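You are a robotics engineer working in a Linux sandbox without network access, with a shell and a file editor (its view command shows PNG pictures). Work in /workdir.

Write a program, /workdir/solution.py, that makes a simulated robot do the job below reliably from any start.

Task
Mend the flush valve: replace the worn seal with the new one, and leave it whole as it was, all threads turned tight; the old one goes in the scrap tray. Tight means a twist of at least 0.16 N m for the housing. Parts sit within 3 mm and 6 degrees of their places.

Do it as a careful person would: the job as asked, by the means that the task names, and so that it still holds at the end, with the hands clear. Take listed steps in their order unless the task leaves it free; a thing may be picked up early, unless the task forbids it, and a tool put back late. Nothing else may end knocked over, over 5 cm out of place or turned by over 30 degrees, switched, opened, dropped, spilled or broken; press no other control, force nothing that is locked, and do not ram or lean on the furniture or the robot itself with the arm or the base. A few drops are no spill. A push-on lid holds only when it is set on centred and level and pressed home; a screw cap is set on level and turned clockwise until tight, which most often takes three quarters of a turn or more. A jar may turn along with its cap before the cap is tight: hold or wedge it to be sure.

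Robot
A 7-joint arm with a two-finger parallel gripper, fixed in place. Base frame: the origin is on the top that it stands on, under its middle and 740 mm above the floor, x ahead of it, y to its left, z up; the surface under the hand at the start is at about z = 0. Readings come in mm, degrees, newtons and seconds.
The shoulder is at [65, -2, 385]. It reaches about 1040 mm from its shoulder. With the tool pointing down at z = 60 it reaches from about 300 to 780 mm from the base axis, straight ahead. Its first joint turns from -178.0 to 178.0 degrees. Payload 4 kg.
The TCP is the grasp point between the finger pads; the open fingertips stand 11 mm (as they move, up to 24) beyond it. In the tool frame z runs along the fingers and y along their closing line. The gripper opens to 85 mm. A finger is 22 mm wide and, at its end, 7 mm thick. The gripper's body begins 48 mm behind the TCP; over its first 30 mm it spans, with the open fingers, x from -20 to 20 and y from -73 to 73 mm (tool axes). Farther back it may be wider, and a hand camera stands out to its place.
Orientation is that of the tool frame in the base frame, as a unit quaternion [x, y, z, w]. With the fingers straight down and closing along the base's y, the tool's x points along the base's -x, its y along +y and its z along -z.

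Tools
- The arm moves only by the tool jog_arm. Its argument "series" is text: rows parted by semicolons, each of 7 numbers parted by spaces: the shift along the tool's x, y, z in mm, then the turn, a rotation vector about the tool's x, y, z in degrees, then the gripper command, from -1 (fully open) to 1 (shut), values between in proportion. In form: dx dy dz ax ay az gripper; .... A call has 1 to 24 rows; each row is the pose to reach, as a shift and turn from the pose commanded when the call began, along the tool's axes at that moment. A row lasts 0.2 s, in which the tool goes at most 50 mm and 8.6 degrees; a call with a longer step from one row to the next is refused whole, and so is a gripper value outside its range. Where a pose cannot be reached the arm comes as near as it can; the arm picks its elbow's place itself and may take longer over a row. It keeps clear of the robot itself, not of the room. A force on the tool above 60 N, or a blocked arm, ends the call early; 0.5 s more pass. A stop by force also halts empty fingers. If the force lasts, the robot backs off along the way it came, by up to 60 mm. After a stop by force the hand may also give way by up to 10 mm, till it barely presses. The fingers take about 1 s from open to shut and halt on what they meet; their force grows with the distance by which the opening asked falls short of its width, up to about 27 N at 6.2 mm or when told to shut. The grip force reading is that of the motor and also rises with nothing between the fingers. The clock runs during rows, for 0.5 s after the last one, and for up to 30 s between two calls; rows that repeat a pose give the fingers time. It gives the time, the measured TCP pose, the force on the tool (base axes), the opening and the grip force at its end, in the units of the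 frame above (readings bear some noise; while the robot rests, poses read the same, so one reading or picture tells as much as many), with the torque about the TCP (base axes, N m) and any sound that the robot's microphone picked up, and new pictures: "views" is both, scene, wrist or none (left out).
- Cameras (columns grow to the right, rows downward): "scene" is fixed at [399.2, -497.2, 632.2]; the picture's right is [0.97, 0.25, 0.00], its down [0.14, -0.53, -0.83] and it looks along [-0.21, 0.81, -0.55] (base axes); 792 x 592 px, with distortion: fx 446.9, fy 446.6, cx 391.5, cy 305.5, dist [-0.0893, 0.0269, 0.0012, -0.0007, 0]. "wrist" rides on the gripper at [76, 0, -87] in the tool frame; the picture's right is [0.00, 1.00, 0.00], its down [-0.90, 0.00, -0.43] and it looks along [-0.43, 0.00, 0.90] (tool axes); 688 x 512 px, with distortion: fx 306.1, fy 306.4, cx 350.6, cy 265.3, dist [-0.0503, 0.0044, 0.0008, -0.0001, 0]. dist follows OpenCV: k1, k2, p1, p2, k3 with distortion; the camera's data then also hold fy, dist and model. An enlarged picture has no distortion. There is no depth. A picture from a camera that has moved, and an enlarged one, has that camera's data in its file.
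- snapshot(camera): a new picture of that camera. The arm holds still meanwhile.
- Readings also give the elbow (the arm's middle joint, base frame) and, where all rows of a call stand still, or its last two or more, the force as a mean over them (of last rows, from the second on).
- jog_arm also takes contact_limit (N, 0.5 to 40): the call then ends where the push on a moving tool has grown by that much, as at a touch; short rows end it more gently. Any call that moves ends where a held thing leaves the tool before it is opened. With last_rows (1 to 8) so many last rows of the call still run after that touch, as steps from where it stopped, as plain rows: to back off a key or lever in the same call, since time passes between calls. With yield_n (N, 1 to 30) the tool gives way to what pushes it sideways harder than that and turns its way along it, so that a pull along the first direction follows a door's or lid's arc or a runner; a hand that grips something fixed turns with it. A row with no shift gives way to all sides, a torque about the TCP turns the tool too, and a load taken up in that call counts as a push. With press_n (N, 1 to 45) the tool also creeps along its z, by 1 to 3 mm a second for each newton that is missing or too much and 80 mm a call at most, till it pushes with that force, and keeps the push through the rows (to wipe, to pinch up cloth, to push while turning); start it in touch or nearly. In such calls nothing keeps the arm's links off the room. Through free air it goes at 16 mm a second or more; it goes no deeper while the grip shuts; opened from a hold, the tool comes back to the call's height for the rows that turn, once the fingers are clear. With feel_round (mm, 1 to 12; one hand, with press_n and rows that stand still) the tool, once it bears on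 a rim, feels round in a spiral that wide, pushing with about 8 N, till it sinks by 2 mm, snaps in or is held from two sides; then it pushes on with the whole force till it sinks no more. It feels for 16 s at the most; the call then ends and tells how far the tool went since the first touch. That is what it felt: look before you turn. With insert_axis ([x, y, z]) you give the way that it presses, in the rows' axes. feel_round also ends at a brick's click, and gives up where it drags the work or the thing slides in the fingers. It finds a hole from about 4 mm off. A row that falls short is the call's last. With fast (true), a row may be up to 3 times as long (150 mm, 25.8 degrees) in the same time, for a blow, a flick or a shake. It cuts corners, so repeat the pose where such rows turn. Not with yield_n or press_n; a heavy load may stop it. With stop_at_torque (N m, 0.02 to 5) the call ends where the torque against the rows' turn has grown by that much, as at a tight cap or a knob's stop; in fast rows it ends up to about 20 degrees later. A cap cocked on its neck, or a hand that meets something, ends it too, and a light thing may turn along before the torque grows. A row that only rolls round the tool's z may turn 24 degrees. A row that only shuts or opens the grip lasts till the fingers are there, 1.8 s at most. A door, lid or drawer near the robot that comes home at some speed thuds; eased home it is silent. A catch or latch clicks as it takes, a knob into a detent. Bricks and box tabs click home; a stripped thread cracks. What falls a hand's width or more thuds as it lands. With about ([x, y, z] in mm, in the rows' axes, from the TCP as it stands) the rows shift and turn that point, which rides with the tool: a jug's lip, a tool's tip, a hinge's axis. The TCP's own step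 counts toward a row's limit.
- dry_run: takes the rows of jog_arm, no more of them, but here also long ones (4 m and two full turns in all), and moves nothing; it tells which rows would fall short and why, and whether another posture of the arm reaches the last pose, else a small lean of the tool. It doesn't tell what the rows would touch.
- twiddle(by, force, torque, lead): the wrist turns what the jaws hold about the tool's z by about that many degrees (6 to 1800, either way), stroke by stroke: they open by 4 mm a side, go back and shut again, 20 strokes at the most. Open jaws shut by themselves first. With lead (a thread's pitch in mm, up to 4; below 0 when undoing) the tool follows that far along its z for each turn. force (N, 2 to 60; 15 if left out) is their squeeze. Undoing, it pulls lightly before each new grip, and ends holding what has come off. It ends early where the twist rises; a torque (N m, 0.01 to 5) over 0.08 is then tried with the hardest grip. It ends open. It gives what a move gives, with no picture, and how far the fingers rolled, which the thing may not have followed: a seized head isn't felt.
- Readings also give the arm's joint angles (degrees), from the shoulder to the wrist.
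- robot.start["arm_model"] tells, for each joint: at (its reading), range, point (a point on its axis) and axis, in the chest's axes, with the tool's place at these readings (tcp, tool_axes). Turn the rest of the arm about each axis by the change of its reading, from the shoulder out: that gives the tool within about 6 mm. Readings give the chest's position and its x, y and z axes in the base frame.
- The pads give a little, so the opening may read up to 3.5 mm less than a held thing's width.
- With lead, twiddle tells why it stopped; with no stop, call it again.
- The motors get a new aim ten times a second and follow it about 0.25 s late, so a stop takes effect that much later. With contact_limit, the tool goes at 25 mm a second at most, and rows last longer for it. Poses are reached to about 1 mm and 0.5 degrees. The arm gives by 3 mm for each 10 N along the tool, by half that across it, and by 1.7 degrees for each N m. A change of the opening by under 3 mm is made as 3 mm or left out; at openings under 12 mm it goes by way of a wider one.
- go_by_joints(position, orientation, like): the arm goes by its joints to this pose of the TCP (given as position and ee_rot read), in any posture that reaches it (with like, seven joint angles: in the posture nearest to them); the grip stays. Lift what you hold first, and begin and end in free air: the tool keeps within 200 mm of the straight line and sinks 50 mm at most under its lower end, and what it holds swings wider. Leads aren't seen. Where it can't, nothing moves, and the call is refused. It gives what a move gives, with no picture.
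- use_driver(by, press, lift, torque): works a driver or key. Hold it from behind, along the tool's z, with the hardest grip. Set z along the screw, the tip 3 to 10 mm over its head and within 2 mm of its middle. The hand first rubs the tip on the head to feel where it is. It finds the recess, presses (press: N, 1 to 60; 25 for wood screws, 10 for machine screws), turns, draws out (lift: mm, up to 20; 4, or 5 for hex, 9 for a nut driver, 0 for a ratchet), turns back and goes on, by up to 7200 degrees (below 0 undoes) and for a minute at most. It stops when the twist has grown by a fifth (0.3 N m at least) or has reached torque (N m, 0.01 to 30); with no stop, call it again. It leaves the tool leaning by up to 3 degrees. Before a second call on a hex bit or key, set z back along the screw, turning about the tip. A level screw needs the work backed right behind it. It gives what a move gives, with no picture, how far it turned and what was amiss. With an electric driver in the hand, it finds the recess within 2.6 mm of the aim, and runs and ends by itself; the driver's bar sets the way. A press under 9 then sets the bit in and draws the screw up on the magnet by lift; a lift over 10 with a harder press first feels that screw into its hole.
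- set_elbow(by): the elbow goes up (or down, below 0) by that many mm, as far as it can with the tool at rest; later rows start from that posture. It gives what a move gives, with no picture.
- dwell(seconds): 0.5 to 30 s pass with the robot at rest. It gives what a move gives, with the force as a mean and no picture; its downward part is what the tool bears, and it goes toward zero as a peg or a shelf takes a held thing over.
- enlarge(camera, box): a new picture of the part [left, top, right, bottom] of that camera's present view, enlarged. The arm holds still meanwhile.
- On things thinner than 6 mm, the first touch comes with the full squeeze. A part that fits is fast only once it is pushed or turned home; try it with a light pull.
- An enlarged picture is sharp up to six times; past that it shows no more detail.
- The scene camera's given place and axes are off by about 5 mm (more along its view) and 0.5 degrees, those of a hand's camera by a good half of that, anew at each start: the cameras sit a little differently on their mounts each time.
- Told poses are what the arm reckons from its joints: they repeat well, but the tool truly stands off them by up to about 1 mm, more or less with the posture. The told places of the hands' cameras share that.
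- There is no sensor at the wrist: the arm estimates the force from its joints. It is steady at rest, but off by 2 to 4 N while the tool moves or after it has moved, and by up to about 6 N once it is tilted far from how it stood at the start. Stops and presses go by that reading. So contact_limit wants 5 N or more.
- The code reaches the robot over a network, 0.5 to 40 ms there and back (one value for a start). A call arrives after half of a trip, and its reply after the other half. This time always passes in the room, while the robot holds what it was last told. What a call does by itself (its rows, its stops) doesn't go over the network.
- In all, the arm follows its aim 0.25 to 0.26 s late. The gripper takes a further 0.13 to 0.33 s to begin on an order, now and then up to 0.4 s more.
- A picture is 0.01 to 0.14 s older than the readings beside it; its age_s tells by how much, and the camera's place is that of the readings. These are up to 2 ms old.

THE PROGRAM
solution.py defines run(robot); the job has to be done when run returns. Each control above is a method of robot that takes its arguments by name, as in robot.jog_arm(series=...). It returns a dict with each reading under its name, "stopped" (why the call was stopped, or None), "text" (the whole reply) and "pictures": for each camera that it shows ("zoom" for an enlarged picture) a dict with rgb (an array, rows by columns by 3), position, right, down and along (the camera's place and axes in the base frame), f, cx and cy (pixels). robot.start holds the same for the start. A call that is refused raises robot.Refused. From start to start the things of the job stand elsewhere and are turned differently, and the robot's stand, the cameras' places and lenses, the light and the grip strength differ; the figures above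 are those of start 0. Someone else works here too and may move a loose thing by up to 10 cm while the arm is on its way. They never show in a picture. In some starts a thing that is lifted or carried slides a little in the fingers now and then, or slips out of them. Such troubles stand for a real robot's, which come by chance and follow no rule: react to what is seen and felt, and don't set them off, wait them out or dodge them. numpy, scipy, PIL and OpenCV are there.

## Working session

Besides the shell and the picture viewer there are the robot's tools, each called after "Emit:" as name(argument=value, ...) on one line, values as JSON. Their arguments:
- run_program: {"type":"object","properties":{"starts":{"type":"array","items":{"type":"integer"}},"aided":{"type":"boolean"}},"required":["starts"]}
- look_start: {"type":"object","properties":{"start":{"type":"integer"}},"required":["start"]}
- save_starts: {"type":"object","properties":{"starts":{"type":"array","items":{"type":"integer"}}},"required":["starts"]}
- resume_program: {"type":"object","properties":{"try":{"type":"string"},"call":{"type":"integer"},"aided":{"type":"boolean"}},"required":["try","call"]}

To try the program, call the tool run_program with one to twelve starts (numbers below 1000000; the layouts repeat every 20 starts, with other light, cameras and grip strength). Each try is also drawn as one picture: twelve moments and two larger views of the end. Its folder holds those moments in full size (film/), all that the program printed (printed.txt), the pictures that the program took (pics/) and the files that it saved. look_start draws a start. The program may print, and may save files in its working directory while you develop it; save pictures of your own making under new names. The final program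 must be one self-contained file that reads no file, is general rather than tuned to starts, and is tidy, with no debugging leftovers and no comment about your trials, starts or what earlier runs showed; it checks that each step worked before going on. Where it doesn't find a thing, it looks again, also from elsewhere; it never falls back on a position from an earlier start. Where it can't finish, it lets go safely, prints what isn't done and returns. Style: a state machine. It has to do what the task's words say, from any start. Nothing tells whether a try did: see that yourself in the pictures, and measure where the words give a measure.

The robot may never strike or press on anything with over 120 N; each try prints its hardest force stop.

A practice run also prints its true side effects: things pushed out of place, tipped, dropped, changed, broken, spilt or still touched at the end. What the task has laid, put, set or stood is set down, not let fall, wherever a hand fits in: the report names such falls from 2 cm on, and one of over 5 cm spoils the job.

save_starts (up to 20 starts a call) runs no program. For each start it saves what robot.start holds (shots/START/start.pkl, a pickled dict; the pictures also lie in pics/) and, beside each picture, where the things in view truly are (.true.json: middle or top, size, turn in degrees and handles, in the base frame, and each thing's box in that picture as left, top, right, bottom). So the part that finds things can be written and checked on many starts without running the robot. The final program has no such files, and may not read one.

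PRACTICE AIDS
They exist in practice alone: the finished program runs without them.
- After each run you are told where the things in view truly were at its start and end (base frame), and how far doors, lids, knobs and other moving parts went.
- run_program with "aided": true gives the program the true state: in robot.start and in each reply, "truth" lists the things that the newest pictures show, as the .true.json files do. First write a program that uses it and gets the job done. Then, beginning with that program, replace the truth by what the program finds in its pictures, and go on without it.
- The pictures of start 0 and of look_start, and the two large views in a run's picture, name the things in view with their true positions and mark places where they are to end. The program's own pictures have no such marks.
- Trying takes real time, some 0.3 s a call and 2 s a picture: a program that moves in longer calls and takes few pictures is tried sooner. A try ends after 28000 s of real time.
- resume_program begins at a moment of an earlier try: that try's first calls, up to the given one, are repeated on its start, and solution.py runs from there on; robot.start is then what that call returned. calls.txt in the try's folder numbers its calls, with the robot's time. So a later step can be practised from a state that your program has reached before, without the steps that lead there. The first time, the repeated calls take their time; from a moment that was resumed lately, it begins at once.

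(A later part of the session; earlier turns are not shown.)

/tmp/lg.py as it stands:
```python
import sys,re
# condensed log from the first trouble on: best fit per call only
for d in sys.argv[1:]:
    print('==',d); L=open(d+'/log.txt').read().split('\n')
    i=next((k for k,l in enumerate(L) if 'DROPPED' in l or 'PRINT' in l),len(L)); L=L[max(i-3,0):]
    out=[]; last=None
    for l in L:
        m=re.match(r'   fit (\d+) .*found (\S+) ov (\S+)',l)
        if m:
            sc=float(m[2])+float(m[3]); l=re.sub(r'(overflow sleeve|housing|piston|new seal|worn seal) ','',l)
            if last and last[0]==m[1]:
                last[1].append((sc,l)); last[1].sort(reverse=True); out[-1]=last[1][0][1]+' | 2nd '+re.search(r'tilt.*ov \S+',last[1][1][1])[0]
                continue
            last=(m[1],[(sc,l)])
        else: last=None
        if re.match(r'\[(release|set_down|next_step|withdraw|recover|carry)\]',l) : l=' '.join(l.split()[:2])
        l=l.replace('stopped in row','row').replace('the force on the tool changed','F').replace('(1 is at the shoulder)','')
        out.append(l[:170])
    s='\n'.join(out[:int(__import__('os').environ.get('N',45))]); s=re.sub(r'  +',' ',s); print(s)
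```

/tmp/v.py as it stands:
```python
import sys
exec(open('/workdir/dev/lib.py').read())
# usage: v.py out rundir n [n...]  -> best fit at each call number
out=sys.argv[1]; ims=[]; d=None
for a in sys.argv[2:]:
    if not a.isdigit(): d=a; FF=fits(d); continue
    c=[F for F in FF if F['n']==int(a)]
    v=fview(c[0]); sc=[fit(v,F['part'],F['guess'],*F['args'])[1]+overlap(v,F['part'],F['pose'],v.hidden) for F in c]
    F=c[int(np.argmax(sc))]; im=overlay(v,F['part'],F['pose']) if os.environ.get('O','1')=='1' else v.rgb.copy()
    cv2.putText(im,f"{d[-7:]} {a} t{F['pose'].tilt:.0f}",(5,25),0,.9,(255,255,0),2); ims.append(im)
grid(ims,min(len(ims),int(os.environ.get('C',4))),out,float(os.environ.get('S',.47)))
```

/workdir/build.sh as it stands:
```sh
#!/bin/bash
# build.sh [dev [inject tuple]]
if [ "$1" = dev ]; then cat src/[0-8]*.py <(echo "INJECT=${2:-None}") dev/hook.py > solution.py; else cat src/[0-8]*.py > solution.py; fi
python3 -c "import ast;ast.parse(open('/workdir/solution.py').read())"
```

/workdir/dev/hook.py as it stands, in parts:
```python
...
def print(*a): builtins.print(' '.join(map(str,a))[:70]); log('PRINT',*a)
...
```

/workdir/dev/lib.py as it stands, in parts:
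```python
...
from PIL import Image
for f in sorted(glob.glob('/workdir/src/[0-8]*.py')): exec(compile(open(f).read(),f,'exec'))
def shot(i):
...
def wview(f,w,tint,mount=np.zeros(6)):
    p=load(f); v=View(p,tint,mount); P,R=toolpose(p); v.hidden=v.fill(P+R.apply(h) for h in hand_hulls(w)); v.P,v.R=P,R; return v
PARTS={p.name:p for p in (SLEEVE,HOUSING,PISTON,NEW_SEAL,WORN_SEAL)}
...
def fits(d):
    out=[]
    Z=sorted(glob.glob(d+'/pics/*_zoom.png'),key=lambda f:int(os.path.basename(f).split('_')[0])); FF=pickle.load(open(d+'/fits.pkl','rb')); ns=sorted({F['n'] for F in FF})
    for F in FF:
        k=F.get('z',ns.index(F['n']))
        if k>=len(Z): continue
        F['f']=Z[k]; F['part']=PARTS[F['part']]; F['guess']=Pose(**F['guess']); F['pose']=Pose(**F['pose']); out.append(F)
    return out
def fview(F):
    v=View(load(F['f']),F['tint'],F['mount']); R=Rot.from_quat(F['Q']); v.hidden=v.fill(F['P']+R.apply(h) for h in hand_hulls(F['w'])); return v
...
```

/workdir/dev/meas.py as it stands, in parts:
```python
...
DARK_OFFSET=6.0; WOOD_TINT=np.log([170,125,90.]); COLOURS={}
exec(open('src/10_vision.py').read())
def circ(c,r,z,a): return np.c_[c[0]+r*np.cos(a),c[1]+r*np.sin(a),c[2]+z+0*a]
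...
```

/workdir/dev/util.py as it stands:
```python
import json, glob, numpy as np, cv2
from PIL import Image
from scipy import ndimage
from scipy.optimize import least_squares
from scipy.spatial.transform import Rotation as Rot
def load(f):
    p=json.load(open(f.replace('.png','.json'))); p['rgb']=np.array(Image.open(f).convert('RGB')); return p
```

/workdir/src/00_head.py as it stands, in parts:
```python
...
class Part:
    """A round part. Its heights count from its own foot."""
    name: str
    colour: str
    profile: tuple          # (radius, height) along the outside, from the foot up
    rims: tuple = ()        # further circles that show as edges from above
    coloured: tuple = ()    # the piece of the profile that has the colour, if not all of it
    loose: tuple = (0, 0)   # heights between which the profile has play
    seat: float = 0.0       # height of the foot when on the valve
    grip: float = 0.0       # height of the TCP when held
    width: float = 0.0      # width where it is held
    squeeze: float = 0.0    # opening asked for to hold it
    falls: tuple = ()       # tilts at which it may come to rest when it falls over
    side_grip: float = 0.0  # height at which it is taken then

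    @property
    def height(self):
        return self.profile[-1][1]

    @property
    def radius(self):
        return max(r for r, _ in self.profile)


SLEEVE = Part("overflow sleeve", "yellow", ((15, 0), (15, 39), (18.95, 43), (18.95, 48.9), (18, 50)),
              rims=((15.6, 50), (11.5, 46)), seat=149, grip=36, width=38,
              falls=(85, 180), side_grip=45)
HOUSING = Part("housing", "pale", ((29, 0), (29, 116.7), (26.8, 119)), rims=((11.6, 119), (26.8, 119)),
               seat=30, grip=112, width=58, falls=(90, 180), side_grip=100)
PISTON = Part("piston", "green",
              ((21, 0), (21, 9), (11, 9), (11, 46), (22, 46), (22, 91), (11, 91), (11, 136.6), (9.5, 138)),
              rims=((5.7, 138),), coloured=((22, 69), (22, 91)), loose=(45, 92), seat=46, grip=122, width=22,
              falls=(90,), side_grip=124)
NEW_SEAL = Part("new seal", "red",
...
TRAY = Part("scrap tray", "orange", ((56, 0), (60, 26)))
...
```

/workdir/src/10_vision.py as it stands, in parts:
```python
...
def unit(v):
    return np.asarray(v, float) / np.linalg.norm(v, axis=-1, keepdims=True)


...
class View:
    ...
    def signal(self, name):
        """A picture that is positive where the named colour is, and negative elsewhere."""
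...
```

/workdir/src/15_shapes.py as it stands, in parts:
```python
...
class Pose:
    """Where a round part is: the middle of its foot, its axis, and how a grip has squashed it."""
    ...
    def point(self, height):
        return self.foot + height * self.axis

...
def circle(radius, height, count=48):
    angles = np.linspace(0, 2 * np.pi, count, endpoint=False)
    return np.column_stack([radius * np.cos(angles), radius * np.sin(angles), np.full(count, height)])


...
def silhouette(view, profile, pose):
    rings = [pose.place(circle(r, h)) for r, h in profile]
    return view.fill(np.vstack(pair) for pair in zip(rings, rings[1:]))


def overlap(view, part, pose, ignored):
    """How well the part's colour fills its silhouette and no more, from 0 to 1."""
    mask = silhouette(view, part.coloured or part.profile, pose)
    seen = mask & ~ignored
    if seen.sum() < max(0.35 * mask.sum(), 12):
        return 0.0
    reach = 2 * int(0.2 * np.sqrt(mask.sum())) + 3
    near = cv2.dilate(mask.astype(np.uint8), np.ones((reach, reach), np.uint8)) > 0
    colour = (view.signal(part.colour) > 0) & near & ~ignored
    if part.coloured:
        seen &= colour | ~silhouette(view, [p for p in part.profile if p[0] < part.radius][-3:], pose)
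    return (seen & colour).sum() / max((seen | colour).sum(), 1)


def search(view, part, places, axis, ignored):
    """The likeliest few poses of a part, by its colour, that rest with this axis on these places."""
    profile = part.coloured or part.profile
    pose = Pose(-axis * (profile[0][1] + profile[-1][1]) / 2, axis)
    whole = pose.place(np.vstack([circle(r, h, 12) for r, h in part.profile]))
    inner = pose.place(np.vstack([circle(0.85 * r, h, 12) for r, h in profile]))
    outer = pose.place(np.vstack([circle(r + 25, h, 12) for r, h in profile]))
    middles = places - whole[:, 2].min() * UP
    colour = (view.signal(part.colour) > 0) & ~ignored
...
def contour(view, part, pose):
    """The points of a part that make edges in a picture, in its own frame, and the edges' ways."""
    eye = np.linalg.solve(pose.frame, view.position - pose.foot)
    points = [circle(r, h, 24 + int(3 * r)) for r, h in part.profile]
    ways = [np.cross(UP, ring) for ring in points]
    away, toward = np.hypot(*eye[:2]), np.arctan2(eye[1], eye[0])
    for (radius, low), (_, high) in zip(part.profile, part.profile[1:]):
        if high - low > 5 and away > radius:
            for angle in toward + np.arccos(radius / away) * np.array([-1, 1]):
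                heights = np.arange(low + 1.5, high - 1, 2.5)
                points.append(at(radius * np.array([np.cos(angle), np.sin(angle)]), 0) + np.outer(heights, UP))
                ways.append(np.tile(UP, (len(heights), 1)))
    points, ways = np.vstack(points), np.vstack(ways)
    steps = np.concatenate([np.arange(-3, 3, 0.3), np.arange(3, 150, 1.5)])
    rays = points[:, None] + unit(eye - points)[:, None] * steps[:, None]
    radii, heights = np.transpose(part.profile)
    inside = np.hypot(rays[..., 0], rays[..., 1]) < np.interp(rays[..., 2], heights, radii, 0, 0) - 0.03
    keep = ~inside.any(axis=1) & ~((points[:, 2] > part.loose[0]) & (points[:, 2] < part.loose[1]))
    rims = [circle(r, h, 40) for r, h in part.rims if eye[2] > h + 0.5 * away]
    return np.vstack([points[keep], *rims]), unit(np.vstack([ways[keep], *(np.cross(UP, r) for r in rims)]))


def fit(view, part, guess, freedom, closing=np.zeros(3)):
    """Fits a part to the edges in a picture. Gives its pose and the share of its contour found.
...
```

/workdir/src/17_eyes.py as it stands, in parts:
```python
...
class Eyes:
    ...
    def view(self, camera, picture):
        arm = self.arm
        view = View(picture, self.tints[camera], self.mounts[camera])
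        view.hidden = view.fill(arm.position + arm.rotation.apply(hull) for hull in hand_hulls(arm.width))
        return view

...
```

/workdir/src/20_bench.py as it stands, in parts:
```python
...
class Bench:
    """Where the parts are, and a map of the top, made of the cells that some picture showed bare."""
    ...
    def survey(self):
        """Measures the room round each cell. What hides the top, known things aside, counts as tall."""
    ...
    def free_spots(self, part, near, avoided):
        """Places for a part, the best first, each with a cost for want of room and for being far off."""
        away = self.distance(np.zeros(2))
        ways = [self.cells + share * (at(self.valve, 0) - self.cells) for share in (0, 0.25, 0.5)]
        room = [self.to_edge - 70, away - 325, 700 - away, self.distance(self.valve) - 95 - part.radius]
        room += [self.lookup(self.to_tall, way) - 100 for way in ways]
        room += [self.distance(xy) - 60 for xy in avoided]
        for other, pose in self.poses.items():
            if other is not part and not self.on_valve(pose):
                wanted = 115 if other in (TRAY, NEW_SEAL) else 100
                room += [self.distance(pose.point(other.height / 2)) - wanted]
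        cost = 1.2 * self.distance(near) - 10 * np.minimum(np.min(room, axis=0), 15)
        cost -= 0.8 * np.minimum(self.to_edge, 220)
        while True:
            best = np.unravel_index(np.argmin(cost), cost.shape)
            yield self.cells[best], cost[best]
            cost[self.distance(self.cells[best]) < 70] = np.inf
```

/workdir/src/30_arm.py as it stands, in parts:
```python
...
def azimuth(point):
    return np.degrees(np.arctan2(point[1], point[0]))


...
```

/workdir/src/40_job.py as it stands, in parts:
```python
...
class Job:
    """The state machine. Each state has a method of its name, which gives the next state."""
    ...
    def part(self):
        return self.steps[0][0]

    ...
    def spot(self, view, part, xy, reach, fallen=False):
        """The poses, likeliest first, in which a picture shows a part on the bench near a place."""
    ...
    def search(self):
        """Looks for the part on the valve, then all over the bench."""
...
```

View /tmp/a.png

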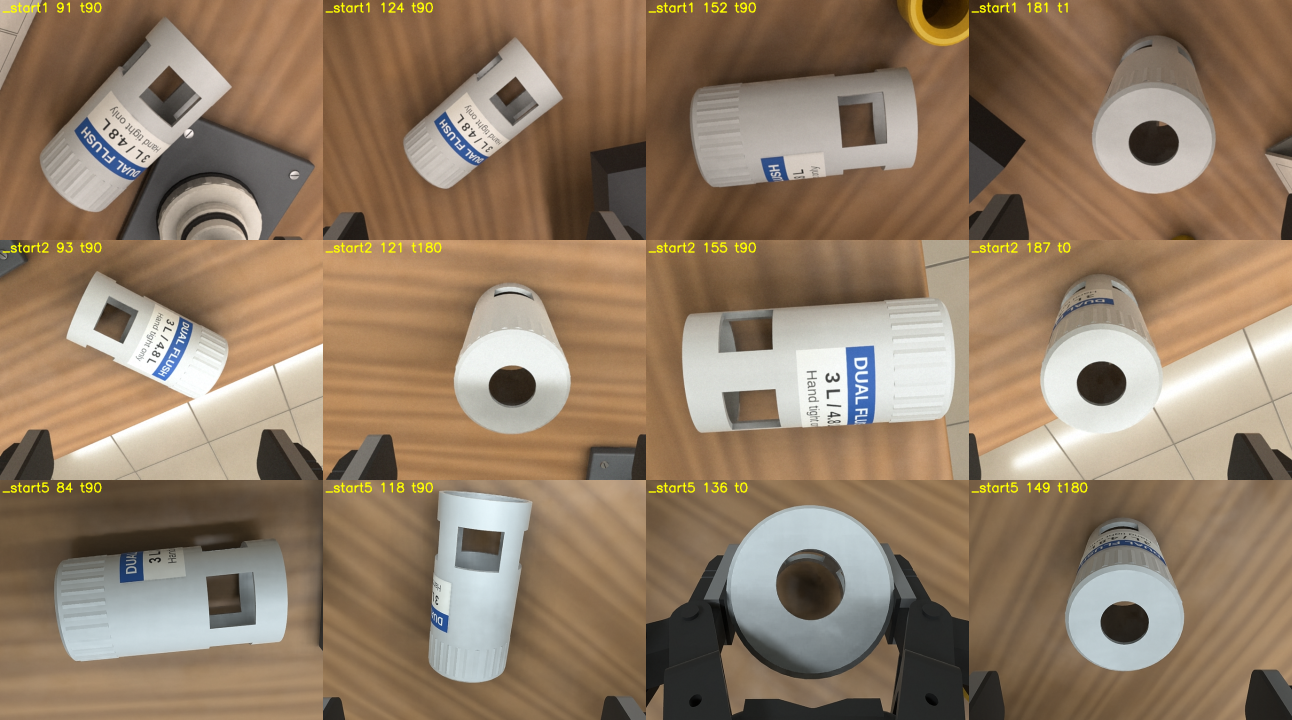

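```bash
cd /workdir && cat > dev/ed.py <<'E'
def sub(p,old,new,cnt=1):
    s=open(p).read(); assert s.count(old)>=1,(p,old); open(p,'w').write(s.replace(old,new,cnt))
def between(p,a,b,new):
    s=open(p).read(); i=s.index(a); j=s.index(b,i) if b else len(s); open(p,'w').write(s[:i]+new+s[j:])
H,V,S,E,B,A,J=['/workdir/src/'+n for n in ('00_head.py','10_vision.py','15_shapes.py','17_eyes.py','20_bench.py','30_arm.py','40_job.py')]
E
python3 - <<'E'
exec(open('/workdir/dev/ed.py').read())
sub(H,"    rims: tuple = ()        # further circles that show as edges from above\n","    rims: tuple = ()        # further circles that show as edges on its top or on its foot\n    windows: tuple = ()     # the piece of the profile that has openings\n")
sub(H,'''rims=((11.6, 119), (26.8, 119)),
               seat=30,''','''
               rims=((11.6, 119), (26.8, 119), (25, 0)), windows=((29, 12), (29, 40)),
               seat=30,''')
sub(H,"(26.8, 119)), \n","(26.8, 119)),\n")
sub(H,"rims=((15.6, 50), (11.5, 46)),","rims=((15.6, 50), (11.5, 46), (11.5, 0)),")
sub(S,"    rims = [circle(r, h, 40) for r, h in part.rims if eye[2] > h + 0.5 * away]","    rims = [circle(r, h, 40) for r, h in part.rims if (eye[2] - h if h else -eye[2]) > 0.5 * away]")
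sub(S,'''    seen = mask & ~ignored
    if seen.sum()''','''    if part.windows and abs(pose.axis[2]) < 0.5:
        ignored = ignored | silhouette(view, part.windows, pose)
    seen = mask & ~ignored
    if seen.sum()''')
sub(B,"self.to_edge - 70","self.to_edge - 100")
E
cat > /tmp/rf.py <<'E'
import sys
exec(open('/workdir/dev/lib.py').read())
for a in sys.argv[1:]:
    if not a.isdigit(): d=a; FF=fits(d); continue
    c=[F for F in FF if F['n']==int(a)]; v=fview(c[0]); r=[]
    for F in c:
        p,f=fit(v,F['part'],F['guess'],*F['args']); r.append((round(f+overlap(v,F['part'],p,v.hidden),2),round(f,2),int(p.tilt),int(azimuth(p.axis))))
    print(d[-7:],a,[tuple(map(float,x)) for x in sorted(r,reverse=True)[:3]])
E
python3 /tmp/rf.py runs/032_start1 91 124 152 181 runs/032_start2 93 121 155 187 runs/032_start5 84 118 136 149 180 209 242
./build.sh dev "(0,[2],(0.05,0.9),'stop')"
```

```text
_start1 91 [(1.65, 0.9, 89.0, 158.0), (1.4, 0.7, 89.0, -21.0), (0.93, 0.4, 6.0, 32.0)]
_start1 124 [(1.86, 0.87, 89.0, 118.0), (1.74, 0.8, 89.0, -60.0), (0.64, 0.16, 3.0, -154.0)]
_start1 152 [(1.8, 0.81, 89.0, 126.0), (1.59, 0.7, 88.0, -53.0), (0.58, 0.1, 2.0, 9.0)]
_start1 181 [(1.82, 0.94, 0.0, 147.0), (1.56, 0.69, 179.0, 91.0), (0.71, 0.15, 83.0, 85.0)]
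_start2 93 [(1.59, 0.78, 90.0, -54.0), (1.46, 0.75, 88.0, 125.0), (0.65, 0.11, 178.0, -93.0)]
_start2 121 [(1.74, 0.86, 0.0, 139.0), (1.69, 0.82, 179.0, 81.0), (0.69, 0.17, 88.0, -73.0)]
_start2 155 [(1.73, 0.89, 90.0, -99.0), (1.61, 0.86, 87.0, 79.0)]
_start2 187 [(1.52, 0.89, 0.0, -52.0), (0.93, 0.31, 179.0, -90.0), (0.71, 0.22, 92.0, 62.0)]
_start5 84 [(1.78, 0.79, 89.0, 179.0), (1.63, 0.73, 88.0, 0.0), (1.0, 0.32, 8.0, 85.0)]
_start5 118 [(1.89, 0.9, 89.0, 119.0), (1.62, 0.72, 90.0, -60.0), (0.77, 0.2, 3.0, -103.0)]
_start5 136 [(1.82, 1.0, 0.0, -91.0)]
_start5 149 [(1.79, 0.91, 0.0, -73.0), (1.63, 0.75, 179.0, 88.0), (0.77, 0.28, 93.0, 7.0)]
_start5 180 [(1.96, 0.98, 90.0, -79.0), (1.69, 0.8, 89.0, 100.0), (0.85, 0.28, 6.0, -19.0)]
_start5 209 [(1.83, 0.91, 0.0, -153.0), (1.18, 0.3, 179.0, -120.0), (0.71, 0.15, 88.0, 135.0)]
_start5 242 [(1.82, 0.94, 0.0, -50.0), (1.64, 0.78, 179.0, -88.0), (0.73, 0.21, 90.0, 45.0)]
```

Emit:
run_program(starts=[6,7,8,9,10,11])

```text
start 6: the program ran to its end; ended at 215 s after 162 calls; force stops 0; side effects: none; picture: runs/033_start6/film.png
truly, at the start (base frame, mm): new seal middle [675.0, -53.0, 7.0], turned 51.0 degrees; piston middle [550.0, 105.0, 115.0], turned 0.0 degrees; overflow sleeve middle [550.0, 105.0, 174.0], turned 0.0 degrees; housing middle [550.0, 105.0, 90.0], turned 0.0 degrees; worn seal middle [550.0, 105.0, 49.0], turned 0.0 degrees; scrap top [805.0, 7.0, 4.0], turned 167.0 degrees
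truly, at the end (base frame, mm): new seal middle [675.0, -53.0, 7.0], turned 51.0 degrees; piston middle [360.0, 0.0, 69.0], turned -44.0 degrees; blue float middle [359.0, 0.0, 57.0], turned -41.0 degrees; green float middle [359.0, 0.0, 80.0], turned -28.0 degrees; overflow sleeve middle [420.0, 100.0, 25.0], turned -140.0 degrees; housing middle [681.0, 70.0, 60.0], turned 170.0 degrees; worn seal middle [550.0, 105.0, 49.0], turned -1.0 degrees; scrap top [805.0, 7.0, 4.0], turned 167.0 degrees
DROPPED piston [540.8  88.2 204.5]
carry: injected
approach: the piston isn't where it was

start 7: the program ran to its end; ended at 214 s after 161 calls; force stops 0; side effects: none; picture: runs/033_start7/film.png
truly, at the start (base frame, mm): new seal middle [504.0, -89.0, 7.0], turned -174.0 degrees; piston middle [400.0, 5.0, 115.0], turned 0.0 degrees; overflow sleeve middle [400.0, 5.0, 174.0], turned 0.0 degrees; housing middle [400.0, 5.0, 90.0], turned 0.0 degrees; worn seal middle [400.0, 5.0, 49.0], turned 0.0 degrees; scrap top [624.0, -91.0, 4.0], turned -47.0 degrees; leaflet middle [643.0, 252.0, 133.0], turned -1.0 degrees
truly, at the end (base frame, mm): new seal middle [504.0, -89.0, 7.0], turned -174.0 degrees; piston middle [360.0, -130.0, 69.0], turned -67.0 degrees; blue float middle [360.0, -131.0, 57.0], turned -47.0 degrees; green float middle [360.0, -131.0, 80.0], turned -34.0 degrees; overflow sleeve middle [341.0, 121.0, 25.0], turned 0.0 degrees; housing middle [540.0, 41.0, 60.0], turned -170.0 degrees; worn seal middle [400.0, 5.0, 49.0], turned 0.0 degrees; scrap top [624.0, -91.0, 4.0], turned -47.0 degrees; scrap tray middle [624.0, -91.0, 13.0], turned -47.0 degrees
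DROPPED piston [360.5 -60.1 203.5]
carry: injected
approach: the piston isn't where it was

start 8: the program ran to its end; ended at 169 s after 118 calls; force stops 0; side effects: none; picture: runs/033_start8/film.png
truly, at the start (base frame, mm): new seal middle [697.0, 65.0, 7.0], turned 107.0 degrees; piston middle [500.0, 105.0, 115.0], turned 0.0 degrees; overflow sleeve middle [500.0, 105.0, 174.0], turned 0.0 degrees; housing middle [500.0, 105.0, 90.0], turned 0.0 degrees; worn seal middle [500.0, 105.0, 49.0], turned 0.0 degrees; scrap top [623.0, -44.0, 4.0], turned -168.0 degrees; leaflet middle [513.0, 339.0, 133.0], turned 15.0 degrees
truly, at the end (base frame, mm): new seal middle [697.0, 65.0, 7.0], turned 107.0 degrees; piston middle [621.0, 160.0, 69.0], turned 5.0 degrees; blue float middle [622.0, 160.0, 57.0], turned 5.0 degrees; green float middle [622.0, 160.0, 80.0], turned 5.0 degrees; overflow sleeve middle [370.0, 91.0, 25.0], turned 140.0 degrees; housing middle [431.0, -19.0, 60.0], turned -170.0 degrees; worn seal middle [500.0, 105.0, 49.0], turned 0.0 degrees; scrap top [623.0, -44.0, 4.0], turned -168.0 degrees; leaflet middle [513.0, 339.0, 133.0], turned 15.0 degrees; scrap tray middle [623.0, -44.0, 13.0], turned -168.0 degrees
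DROPPED piston [619.5 159.4 186.9]
carry: injected

start 9: the program ran to its end; ended at 332 s after 256 calls; force stops 0; side effects: none; picture: runs/033_start9/film.png
truly, at the start (base frame, mm): new seal middle [606.0, 16.0, 7.0], turned -132.0 degrees; piston middle [500.0, 105.0, 115.0], turned 0.0 degrees; overflow sleeve middle [500.0, 105.0, 174.0], turned 0.0 degrees; housing middle [500.0, 105.0, 90.0], turned 0.0 degrees; worn seal middle [500.0, 105.0, 49.0], turned 0.0 degrees; scrap top [785.0, 15.0, 4.0], turned 129.0 degrees; leaflet middle [688.0, 359.0, 133.0], turned -6.0 degrees
truly, at the end (base frame, mm): new seal middle [606.0, 16.0, 7.0], turned -132.0 degrees; piston middle [339.0, 32.0, 69.0], turned -54.0 degrees; blue float middle [338.0, 32.0, 57.0], turned -56.0 degrees; green float middle [338.0, 32.0, 80.0], turned -56.0 degrees; overflow sleeve middle [259.0, 221.0, 25.0], turned -11.0 degrees; housing middle [389.0, 191.0, 60.0], turned -90.0 degrees; worn seal middle [500.0, 105.0, 49.0], turned 0.0 degrees; scrap top [785.0, 15.0, 4.0], turned 129.0 degrees
carry: the part slipped out of the fingers
lift: the part slipped out of the fingers
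DROPPED piston [432.2  73.6 204.2]
carry: injected
approach: the piston isn't where it was

start 10: the program ran to its end; ended at 205 s after 157 calls; force stops 0; side effects: none; picture: runs/033_start10/film.png
truly, at the start (base frame, mm): new seal middle [401.0, 475.0, 7.0], turned -26.0 degrees; piston middle [244.0, 393.0, 115.0], turned 45.0 degrees; overflow sleeve middle [244.0, 393.0, 174.0], turned 45.0 degrees; housing middle [244.0, 393.0, 90.0], turned 45.0 degrees; scrap top [421.0, 611.0, 4.0], turned 144.0 degrees; leaflet middle [95.0, 640.0, 133.0], turned 31.0 degrees
truly, at the end (base frame, mm): new seal middle [401.0, 475.0, 7.0], turned -26.0 degrees; piston middle [408.0, 341.0, 69.0], turned 97.0 degrees; blue float middle [409.0, 341.0, 57.0], turned 81.0 degrees; green float middle [409.0, 341.0, 80.0], turned 84.0 degrees; overflow sleeve middle [129.0, 330.0, 25.0], turned 44.0 degrees; housing middle [229.0, 250.0, 60.0], turned -66.0 degrees; worn seal middle [244.0, 392.0, 49.0], turned 45.0 degrees; scrap top [421.0, 611.0, 4.0], turned 144.0 degrees; scrap tray middle [421.0, 611.0, 13.0], turned 144.0 degrees
DROPPED piston [277.6 374.2 204.4]
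carry: injected

start 11: the program ran to its end; ended at 213 s after 163 calls; force stops 0; side effects: none; picture: runs/033_start11/film.png
truly, at the start (base frame, mm): new seal middle [375.0, 318.0, 7.0], turned 105.0 degrees; piston middle [244.0, 393.0, 115.0], turned 45.0 degrees; overflow sleeve middle [244.0, 393.0, 174.0], turned 45.0 degrees; housing middle [244.0, 393.0, 90.0], turned 45.0 degrees; worn seal middle [244.0, 393.0, 49.0], turned 45.0 degrees; scrap top [570.0, 517.0, 4.0], turned 41.0 degrees
truly, at the end (base frame, mm): new seal middle [375.0, 318.0, 7.0], turned 105.0 degrees; piston middle [258.0, 223.0, 69.0], turned 51.0 degrees; blue float middle [259.0, 222.0, 57.0], turned 54.0 degrees; green float middle [259.0, 222.0, 80.0], turned 54.0 degrees; overflow sleeve middle [130.0, 331.0, 25.0], turned 45.0 degrees; housing middle [360.0, 472.0, 60.0], turned -166.0 degrees; worn seal middle [244.0, 392.0, 49.0], turned 45.0 degrees; scrap top [570.0, 517.0, 4.0], turned 41.0 degrees
DROPPED piston [233.8 298.1 204.4]
carry: injected
approach: the piston isn't where it was
```

```bash
cd /workdir && N=22 python3 /tmp/lg.py runs/033_start{6,7,11} | grep -v "^\[rec\|^\[carry\|^\[lift"; N=45 python3 /tmp/lg.py runs/033_start9
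```

```text
== runs/033_start6
 fit 100 [550.0 103.8 150.9] moved [ 0.6 -0.2 -0.5] tilt 0.5 az -54 found 0.83 ov 0.91
 DROPPED piston [540.8 88.2 204.5]
PRINT carry: injected
[search] 105 t=150.1 piston [540.4 88.4 243.9] w 85.3 j7 -5.4
 fit 107 [553.4 106.1 138.9] moved [ 3.4 1.7 -0.1] tilt 3.7 az -176 found 0.41 ov 0.00 | 2nd tilt 4.9 az -175 found 0.32 ov 0.00
[approach] 110 t=157.9 piston [600.0 98.2 429.4] w 85.3 j7 -4.2
 fit 114 [473.8 30.3 68.5] moved [ 1.4 -1.7 -0.5] tilt 3.6 az 95 found 0.20 ov 0.59 | 2nd tilt 87.3 az 51 found 0.34 ov 0.43
PRINT approach: the piston isn't where it was
[search] 116 t=162.8 piston [472.7 16.5 243.8] w 85.3 j7 61.1
 fit 118 [552.4 106.4 141.6] moved [2.5 1.9 2.6] tilt 4.8 az -178 found 0.42 ov 0.00 | 2nd tilt 2.2 az -179 found 0.32 ov 0.00
[approach] 121 t=172.4 piston [533.2 17.7 429.8] w 85.3 j7 -0.2
 fit 125 [473.5 21.5 24.6] moved [2.0 1.4 2.6] tilt 94.4 az -128 found 0.70 ov 0.57 | 2nd tilt 6.6 az -47 found 0.26 ov 0.73
[grasp] 125 t=175.5 piston [469.2 20.7 202.3] w 85.3 j7 -66.9
 dry row 2, 3, 4 (row 2: joint 4 at its end ; short by 19.0 mm an
 dry row 1, 2, 3, 4, 5, 6 (row 1: joint 4 at its end ; short by 3
 dry row 2, 3, 4, 5, 6 (row 2: joint 4 at its end ; short by 26.0
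== runs/033_start7
 fit 104 [400.6 4.3 151.7] moved [ 0.5 -0.4 0.3] tilt 0.4 az -46 found 0.86 ov 0.91
 DROPPED piston [360.5 -60.1 203.5]
PRINT carry: injected
[search] 109 t=151.8 piston [360.4 -60.3 243.8] w 85.1 j7 7.5
 fit 111 [404.0 5.3 138.2] moved [ 3.8 0.6 -0.8] tilt 2.6 az 176 found 0.32 ov 0.00 | 2nd tilt 2.1 az 170 found 0.25 ov 0.00
[approach] 114 t=160.2 piston [420.4 -70.3 429.4] w 85.1 j7 4.2
 fit 118 [ 386.9 -151.4 68.5] moved [-0.1 0.1 -0.5] tilt 4.5 az -4 found 0.32 ov 0.59 | 2nd tilt 91.2 az -98 found 0.28 ov 0.60
PRINT approach: the piston isn't where it was
[search] 120 t=165.0 piston [ 376.7 -180.4 244.7] w 85.1 j7 76.9
 fit 122 [403.6 5.7 138.7] moved [ 3.5 1.0 -0.3] tilt 2.7 az 171 found 0.32 ov 0.00 | 2nd tilt 2.5 az 171 found 0.32 ov 0.00
[approach] 125 t=175.7 piston [ 430.2 -205.9 429.9] w 85.1 j7 6.2
 fit 129 [ 378.0 -156.9 20.7] moved [-2.5 -6.0 -0.6] tilt 90.2 az -103 found 0.99 ov 0.80 | 2nd tilt 90.5 az 77 found 0.57 ov 0.59
[grasp] 129 t=179.1 piston [ 378.7 -151.3 202.6] w 85.1 j7 -55.1
 fit 143 [ 378.5 -158.5 150.9] moved [ 0.4 -0.6 0.5] tilt 90.1 az -103 found 0.94 ov 0.86
 fit 147 [ 359.1 -128.8 78.7] moved [ 0.0 1.2 -1.5] tilt 0.6 az 122 found 1.00 ov 0.89
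[set_down] 148
== runs/033_start11
 fit 106 [243.2 392.3 151.0] moved [-0.7 0.2 -0.1] tilt 1.1 az -3 found 0.74 ov 0.85
 DROPPED piston [233.8 298.1 204.4]
PRINT carry: injected
[search] 111 t=149.6 piston [233.8 297.8 244.2] w 85.0 j7 -10.5
 fit 113 [246.1 395.7 138.7] moved [ 2.1 3.6 -0.3] tilt 3.2 az -120 found 0.34 ov 0.00 | 2nd tilt 2.7 az -112 found 0.28 ov 0.00
[approach] 116 t=158.0 piston [270.9 346.3 430.1] w 85.0 j7 -10.2
 fit 120 [259.3 179.4 68.5] moved [ 1.6 -3.4 -0.5] tilt 5.9 az 104 found 0.27 ov 0.61 | 2nd tilt 91.4 az -42 found 0.14 ov 0.55
PRINT approach: the piston isn't where it was
[search] 122 t=162.8 piston [270.7 153.7 244.9] w 85.0 j7 64.9
 fit 124 [245.9 395.6 138.7] moved [ 1.9 3.5 -0.3] tilt 3.2 az -120 found 0.34 ov 0.00 | 2nd tilt 2.7 az -92 found 0.28 ov 0.00
[approach] 127 t=174.9 piston [322.2 183.8 431.3] w 85.0 j7 -21.3
 fit 131 [261.7 172.5 20.4] moved [ 3.2 -6.1 -0.8] tilt 89.9 az -74 found 0.95 ov 0.73 | 2nd tilt 91.7 az 106 found 0.46 ov 0.57
[grasp] 131 t=178.3 piston [265.0 174.7 202.8] w 85.0 j7 -64.4
 fit 145 [260.7 173.0 140.1] moved [-0.1 1.2 1.2] tilt 89.2 az -74 found 0.97 ov 0.89
 fit 149 [259.1 222.1 78.8] moved [-0.3 0.5 -0.8] tilt 0.6 az 38 found 1.00 ov 0.90
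[set_down] 150
== runs/033_start9
[carry] 27
 fit 29 [501.0 104.2 220.5] moved [ 0.3 -0.4 -0.6] tilt 0.5 az 143 found 0.98 ov 0.97
 ! 31 39.2 [380.2, 150.3, 232.8] row 7: the held thing left the tool; 22.3
PRINT carry: the part slipped out of the fingers
[recover] 31
[search] 34 t=42.3 overflow sleeve [379.7 150.1 244.4] w 85.3 j7 109.1
 fit 36 [502.3 101.3 185.1] moved [ 1.7 -3.1 -0.9] tilt 2.4 az 143 found 0.15 ov 0.00 | 2nd tilt 1.0 az 84 found 0.13 ov 0.00
[approach] 39 t=53.6 overflow sleeve [435.8 172.9 429.6] w 85.3 j7 -5.5
 fit 44 [233.3 227.6 15.8] moved [-1.7 0.2 -0.9] tilt 84.8 az -16 found 0.98 ov 0.99 | 2nd tilt 89.0 az 164 found 0.68 ov 0.88
[grasp] 44 t=59.3 overflow sleeve [238.7 231.4 115.1] w 85.3 j7 77.2
[lift] 55 t=74.8 overflow sleeve [257.3 220.1 26.5] w 37.1 j7 0.2
[carry] 56
 fit 59 [232.4 227.4 59.2] moved [-1.0 0.4 0.4] tilt 84.4 az -17 found 0.88 ov 0.66
 fit 63 [260.6 220.0 35.1] moved [ 0.2 0.3 -1.5] tilt 2.2 az 139 found 0.99 ov 0.82
[set_down] 64
 ! 69 86.1 [256.0, 225.1, 53.3] row 4: F 37.1
[release] 69
[approach] 72 t=89.9 overflow sleeve [255.8 225.7 94.6] w 85.3 j7 -106.8
 fit 78 [259.7 220.3 24.6] moved [-0.3 0.7 -0.4] tilt 0.3 az 165 found 0.99 ov 0.97 | 2nd tilt 179.0 az -87 found 0.27 ov 0.81
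[next_step] 78
[approach] 78 t=98.2 housing [260.1 218.6 114.6] w 85.3 j7 57.3
[grasp] 81 t=104.3 housing [500.8 103.9 228.6] w 85.3 j7 0.0
[unscrew] 87 t=111.0 housing [501.0 103.7 142.1] w 82.4 j7 0.0
 twiddle 92 -340 -340.0 None [499.8, 104.8, 146.8] 72.5
[lift] 107 t=164.8 housing [500.4 104.4 160.1] w 57.7 j7 105.0
 ! 108 166.0 [500.6, 104.5, 238.2] row 5: the held thing left the tool; 36.8
PRINT lift: the part slipped out of the fingers
[recover] 108
[search] 111 t=168.5 housing [501.1 104.3 243.4] w 85.3 j7 110.9
 fit 113 [500.2 104.8 95.9] moved [-0.3 0.4 -5.6] tilt 0.3 az 19 found 0.74 ov 0.67 | 2nd tilt 0.3 az 23 found 0.74 ov 0.67
[approach] 113 t=177.2 housing [500.0 104.3 244.2] w 85.3 j7 -5.6
[grasp] 115 t=180.4 housing [500.5 104.4 228.7] w 85.3 j7 56.5
[unscrew] 121 t=187.1 housing [500.0 104.8 148.4] w 82.4 j7 53.0
[lift] 132 t=202.0 housing [500.8 104.4 160.6] w 58.0 j7 -24.4
[carry] 133
 fit 135 [501.6 103.1 255.5] moved [-0.0 -0.4 -0.7] tilt 0.5 az 33 found 0.97 ov 0.79
 fit 139 [390.3 190.8 71.5] moved [-0.3 -0.3 0.1] tilt 0.1 az -166 found 0.95 ov 0.90
[set_down] 140
 ! 145 213.8 [390.5, 191.1, 112.4] row 5: F 58.0
[release] 145
[verify] 148 t=217.6 housing [390.1 190.9 164.1] w 85.3 j7 -25.8
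 fit 149 [390.1 190.6 59.2] moved [-0.0 -0.0 -0.3] tilt 0.1 az 65 found 0.93 ov 0.91
[next_step] 149
[approach] 149 t=217.6 piston [390.1 190.9 164.1] w 85.3 j7 -25.8
[grasp] 152 t=219.9 piston [500.9 104.1 229.6] w 85.3 j7 -2.8
```

```bash
cd /workdir && python3 - <<'E'
exec(open('/workdir/dev/ed.py').read())
between(S,"    if part.coloured:\n        seen &=","def search(",'''    if not part.coloured:
        return (seen & colour).sum() / (seen | colour).sum()
    seen &= colour | ~silhouette(view, [p for p in part.profile if p[0] < part.radius][-3:], pose)
    whole = silhouette(view, part.profile, pose) & ~ignored
    return (seen & colour).sum() / max((seen | colour).sum(), 1) * (view.signal("wood")[whole] <= 0).mean() ** 2


''')
E
cat > /tmp/sp.py <<'E'
import sys
exec(open('/workdir/dev/lib.py').read())
class Fake: pass
def job_for(d):
    B=pickle.load(open(d+'/bench.pkl','rb')); b=Bench(); b.bare=B['bare']; b.valve=B['valve']
    P=dict(PARTS); P['scrap tray']=TRAY
    b.poses={P[k]:Pose(v) for k,v in B['poses'].items()}; b.survey(); b.poses={}
    j=Job.__new__(Job); j.bench=b; return j
for a in sys.argv[1:]:
    if not a.isdigit(): d=a; FF=fits(d); j=job_for(d); continue
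    F=[F for F in FF if F['n']==int(a)][0]; k=int(os.path.basename(F['f']).split('_')[0])
    W=sorted([f for f in glob.glob(d+'/pics/*_wrist.png') if int(os.path.basename(f).split('_')[0])<k])
    for f in W[-2:]:
        v=wview(f,85,F['tint'],F['mount']); part=F['part']
        ps=j.spot(v,part,F['guess'].point(part.height/2),130,True)
        print(d[-7:],os.path.basename(f),[(int(p.tilt),int(azimuth(p.axis)),round(float(overlap(v,part,p,v.hidden)),2)) for p in ps[:5]],ps[0].point(part.height/2) if ps else '')
E
python3 /tmp/sp.py runs/033_start6 114 125 runs/033_start7 118 129 runs/033_start11 120 131; python3 /tmp/rf.py runs/033_start6 100 107 114 125 runs/033_start7 104 129 143 147;  python3 /tmp/v.py /tmp/a.png runs/033_start6 114 125 runs/033_start7 118 129
```

```text
_start6 129_wrist.png [(89, -135, 0.52), (89, -120, 0.48), (0, 0, 0.47)] [474.5  19.8  21.3]
_start6 132_wrist.png [(89, -120, 0.49), (89, -135, 0.47)] [470.3  23.5  22.0]
_start6 142_wrist.png [(0, 0, 0.58)] [481.1  16.0  69.0]
_start6 145_wrist.png [(89, -120, 0.62)] [470.3  19.0  22.0]
_start7 135_wrist.png [(89, 89, 0.56), (0, 0, 0.56), (89, -90, 0.49), (90, 75, 0.43)] [ 375.7 -181.1   22.0]
_start7 138_wrist.png [(89, 89, 0.52), (90, 75, 0.48)] [ 373.5 -182.1   22.0]
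_start7 148_wrist.png [(90, -105, 0.72), (0, 0, 0.54), (90, 75, 0.43)] [ 376.7 -155.2   21.3]
_start7 151_wrist.png [(0, 0, 0.46), (90, -105, 0.44), (90, 75, 0.44)] [ 382.0 -169.1   69.0]
start11 136_wrist.png [(90, -75, 0.57), (90, 119, 0.53), (90, 105, 0.51)] [264.6 177.5  21.3]
start11 139_wrist.png [(90, 105, 0.49), (0, 0, 0.46), (90, -75, 0.45)] [265.4 156.2  21.3]
start11 148_wrist.png [(0, 0, 0.51)] [272.8 177.7  69.0]
start11 152_wrist.png [(90, -75, 0.53)] [260.2 180.2  21.3]
_start6 100 [(1.74, 0.83, 0.0, -53.0)]
_start6 107 [(0.41, 0.41, 3.0, -176.0), (0.32, 0.32, 4.0, -174.0), (0.3, 0.3, 2.0, -175.0)]
_start6 114 [(0.67, 0.2, 3.0, 94.0), (0.63, 0.34, 87.0, 50.0), (0.28, 0.07, 91.0, -98.0)]
_start6 125 [(1.26, 0.7, 94.0, -127.0), (0.8, 0.26, 6.0, -47.0), (0.22, 0.07, 89.0, 76.0)]
_start7 104 [(1.77, 0.86, 0.0, -46.0)]
_start7 129 [(1.79, 0.99, 90.0, -102.0), (0.99, 0.57, 90.0, 77.0), (0.78, 0.3, 8.0, -126.0)]
_start7 143 [(1.8, 0.94, 90.0, -102.0)]
_start7 147 [(1.83, 1.0, 0.0, 122.0)]
```

View /tmp/a.png

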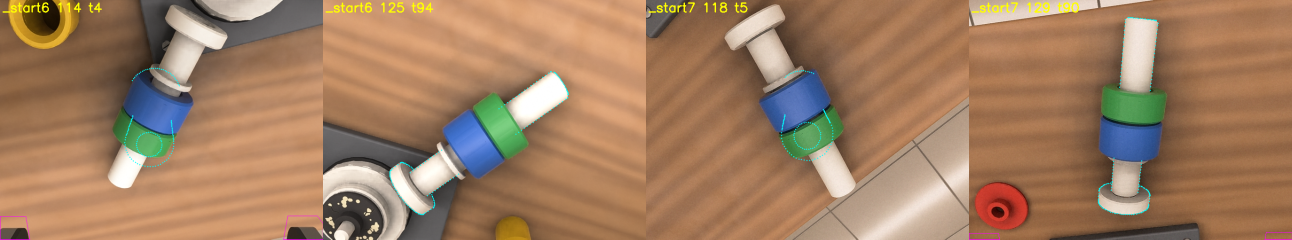

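```bash
cd /workdir && python3 - <<'E'
exec(open('/workdir/dev/ed.py').read())
sub(H,"    windows: tuple = ()     # the piece of the profile that has openings\n","    mark: tuple = ()        # a colour, and a piece that has it throughout: tells top from foot\n")
sub(H,"windows=((29, 12), (29, 40)),",'mark=("pale", ((27, 82), (27, 106))),')
sub(H,'''PISTON = Part("piston", "green",''','''PISTON = Part("piston", "floats",''')
sub(H,"rims=((5.7, 138),), coloured=((22, 69), (22, 91)), loose=(45, 92), seat=46, grip=122, width=22,\n              falls=(90,), side_grip=124)",
 'rims=((5.7, 138),), mark=("green", ((18, 77), (18, 91))), coloured=((22, 46), (22, 91)),\n              loose=(45, 92), seat=46, grip=122, width=22, falls=(90,), side_grip=124)')
sub(H,'''    "pale":''','''    "floats": lambda light, u, v: np.maximum(-u - 0.55, v - 0.8),\n    "pale":''')
between(S,"def overlap(","def search(",'''def overlap(view, part, pose, ignored):
    """How well the part's colour fills its silhouette and no more, from 0 to 1."""
    def share(name, profile):
        inside = silhouette(view, profile, pose) & ~ignored
        return (view.signal(name)[inside] > 0).sum() / max(inside.sum(), 1)

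    mask = silhouette(view, part.coloured or part.profile, pose)
    seen = mask & ~ignored
    if seen.sum() < max(0.35 * mask.sum(), 12):
        return 0.0
    reach = 2 * int(0.2 * np.sqrt(mask.sum())) + 3
    near = cv2.dilate(mask.astype(np.uint8), np.ones((reach, reach), np.uint8)) > 0
    colour = (view.signal(part.colour) > 0) & near & ~ignored
    weight = share(*part.mark) if part.mark and abs(pose.axis[2]) < 0.5 else 1.0
    if part.coloured:
        above = [(r, h) for r, h in part.profile if h >= part.coloured[-1][1] and r < part.radius]
        seen &= colour | ~silhouette(view, above, pose)
        weight *= 1 - share("wood", part.profile)
    return weight * (seen & colour).sum() / max((seen | colour).sum(), 1)


''')
E
python3 /tmp/sp.py runs/033_start6 114 125 runs/033_start7 118 129 runs/033_start11 120 131; python3 /tmp/rf.py runs/033_start6 100 107 114 125 runs/033_start7 104 129 143 147;python3 /tmp/rf.py runs/032_start1 91 124 152 runs/032_start2 93 155 runs/032_start5 84 118 
cat > /tmp/ov.py <<'E'
import sys
exec(open('/workdir/dev/lib.py').read())
for d in sys.argv[2:]:
    print(d,[(F['state'][:3],round(float(overlap(v:=fview(F),F['part'],F['pose'],v.hidden)),2)) for F in fits(d) if F['part'].name==sys.argv[1]])
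E
python3 /tmp/ov.py piston runs/030_start*
```

```text
_start6 129_wrist.png [(89, -135, 0.59), (0, 0, 0.59)] [469.6  16.6  21.3]
_start6 132_wrist.png [(0, 0, 0.55)] [470.0  21.8  69.0]
_start6 142_wrist.png [(0, 0, 0.75), (89, -120, 0.54)] [479.5  14.4  69.0]
_start6 145_wrist.png [(89, -135, 0.82), (89, -120, 0.78), (0, 0, 0.55)] [471.0  17.3  21.3]
_start7 135_wrist.png [(90, -105, 0.8), (0, 0, 0.75), (89, -90, 0.63)] [ 379.2 -157.3   21.3]
_start7 138_wrist.png [(90, -105, 0.91), (89, -90, 0.66), (0, 0, 0.64)] [ 376.6 -158.6   21.3]
_start7 148_wrist.png [(90, -105, 0.84), (0, 0, 0.73), (89, -90, 0.43)] [ 378.6 -156.5   21.3]
_start7 151_wrist.png [(90, -105, 0.82), (0, 0, 0.65), (89, -90, 0.56), (90, 75, 0.48), (89, -120, 0.48)] [ 378.6 -156.5   21.3]
start11 136_wrist.png [(90, -75, 0.66), (0, 0, 0.6), (0, 0, 0.47)] [264.3 174.5  21.3]
start11 139_wrist.png [(90, -75, 0.85), (0, 0, 0.65), (89, -90, 0.44)] [259.4 171.2  21.3]
start11 148_wrist.png [(90, -75, 0.84), (0, 0, 0.73)] [261.5 172.4  21.3]
start11 152_wrist.png [(90, -75, 0.74), (90, -59, 0.55), (89, -90, 0.54), (0, 0, 0.53)] [259.9 172.4  21.3]
_start6 100 [(1.67, 0.83, 0.0, -53.0)]
_start6 107 [(0.41, 0.41, 3.0, -176.0), (0.32, 0.32, 4.0, -174.0), (0.3, 0.3, 2.0, -175.0)]
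_start6 114 [(0.84, 0.2, 3.0, 94.0), (0.67, 0.34, 87.0, 50.0), (0.39, 0.05, 88.0, -163.0)]
_start6 125 [(1.45, 0.7, 94.0, -127.0), (0.97, 0.26, 6.0, -47.0), (0.25, 0.07, 89.0, 76.0)]
_start7 104 [(1.66, 0.86, 0.0, -46.0)]
_start7 129 [(1.8, 0.99, 90.0, -102.0), (0.95, 0.57, 90.0, 77.0), (0.93, 0.3, 8.0, -126.0)]
_start7 143 [(1.16, 0.94, 90.0, -102.0)]
_start7 147 [(1.86, 1.0, 0.0, 122.0)]
_start1 91 [(1.68, 0.9, 89.0, 158.0), (1.36, 0.7, 89.0, -21.0), (0.93, 0.4, 6.0, 32.0)]
_start1 124 [(1.82, 0.87, 89.0, 118.0), (1.62, 0.8, 89.0, -60.0), (0.64, 0.16, 3.0, -154.0)]
_start1 152 [(1.73, 0.81, 89.0, 126.0), (1.36, 0.7, 88.0, -53.0), (0.58, 0.1, 2.0, 9.0)]
_start2 93 [(1.56, 0.78, 90.0, -54.0), (1.27, 0.75, 88.0, 125.0), (0.65, 0.11, 178.0, -93.0)]
_start2 155 [(1.71, 0.89, 90.0, -99.0), (1.41, 0.86, 87.0, 79.0)]
_start5 84 [(1.72, 0.79, 89.0, 179.0), (1.43, 0.73, 88.0, 0.0), (1.0, 0.32, 8.0, 85.0)]
_start5 118 [(1.83, 0.9, 89.0, 119.0), (1.47, 0.72, 90.0, -60.0), (0.77, 0.2, 3.0, -103.0)]
runs/030_start21 [('car', 0.82), ('car', 0.73), ('ver', 0.82), ('app', 0.82), ('car', 0.75), ('car', 0.83), ('ver', 0.83)]
runs/030_start25 [('car', 0.8), ('car', 0.74), ('ver', 0.82), ('app', 0.79), ('car', 0.72), ('car', 0.78), ('ver', 0.83)]
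runs/030_start26 [('car', 0.83), ('car', 0.74), ('ver', 0.83), ('app', 0.82), ('car', 0.74), ('car', 0.85), ('ver', 0.83)]
runs/030_start29 [('car', 0.85), ('car', 0.76), ('ver', 0.83), ('app', 0.83), ('car', 0.76), ('car', 0.85), ('ver', 0.84)]
```

```bash
cd /workdir && python3 - <<'E'
exec(open('/workdir/dev/ed.py').read())
sub(S,"    weight = share(*part.mark) if part.mark and abs(pose.axis[2]) < 0.5 else 1.0\n",
"    side_on = abs(unit(pose.point(part.height / 2) - view.position) @ pose.axis) < 0.65\n    weight = share(*part.mark) if part.mark and side_on else 1.0\n")
E
python3 /tmp/rf.py runs/033_start7 143 runs/033_start11 145 runs/032_start1 106 164; ./build.sh dev "(0,[3,4],(0.1,0.9),'stop')"
```

```text
_start7 143 [(1.8, 0.94, 90.0, -102.0)]
start11 145 [(1.86, 0.97, 89.0, -73.0)]
_start1 106 [(1.72, 0.94, 90.0, 158.0)]
_start1 164 [(1.68, 0.98, 88.0, 125.0)]
```

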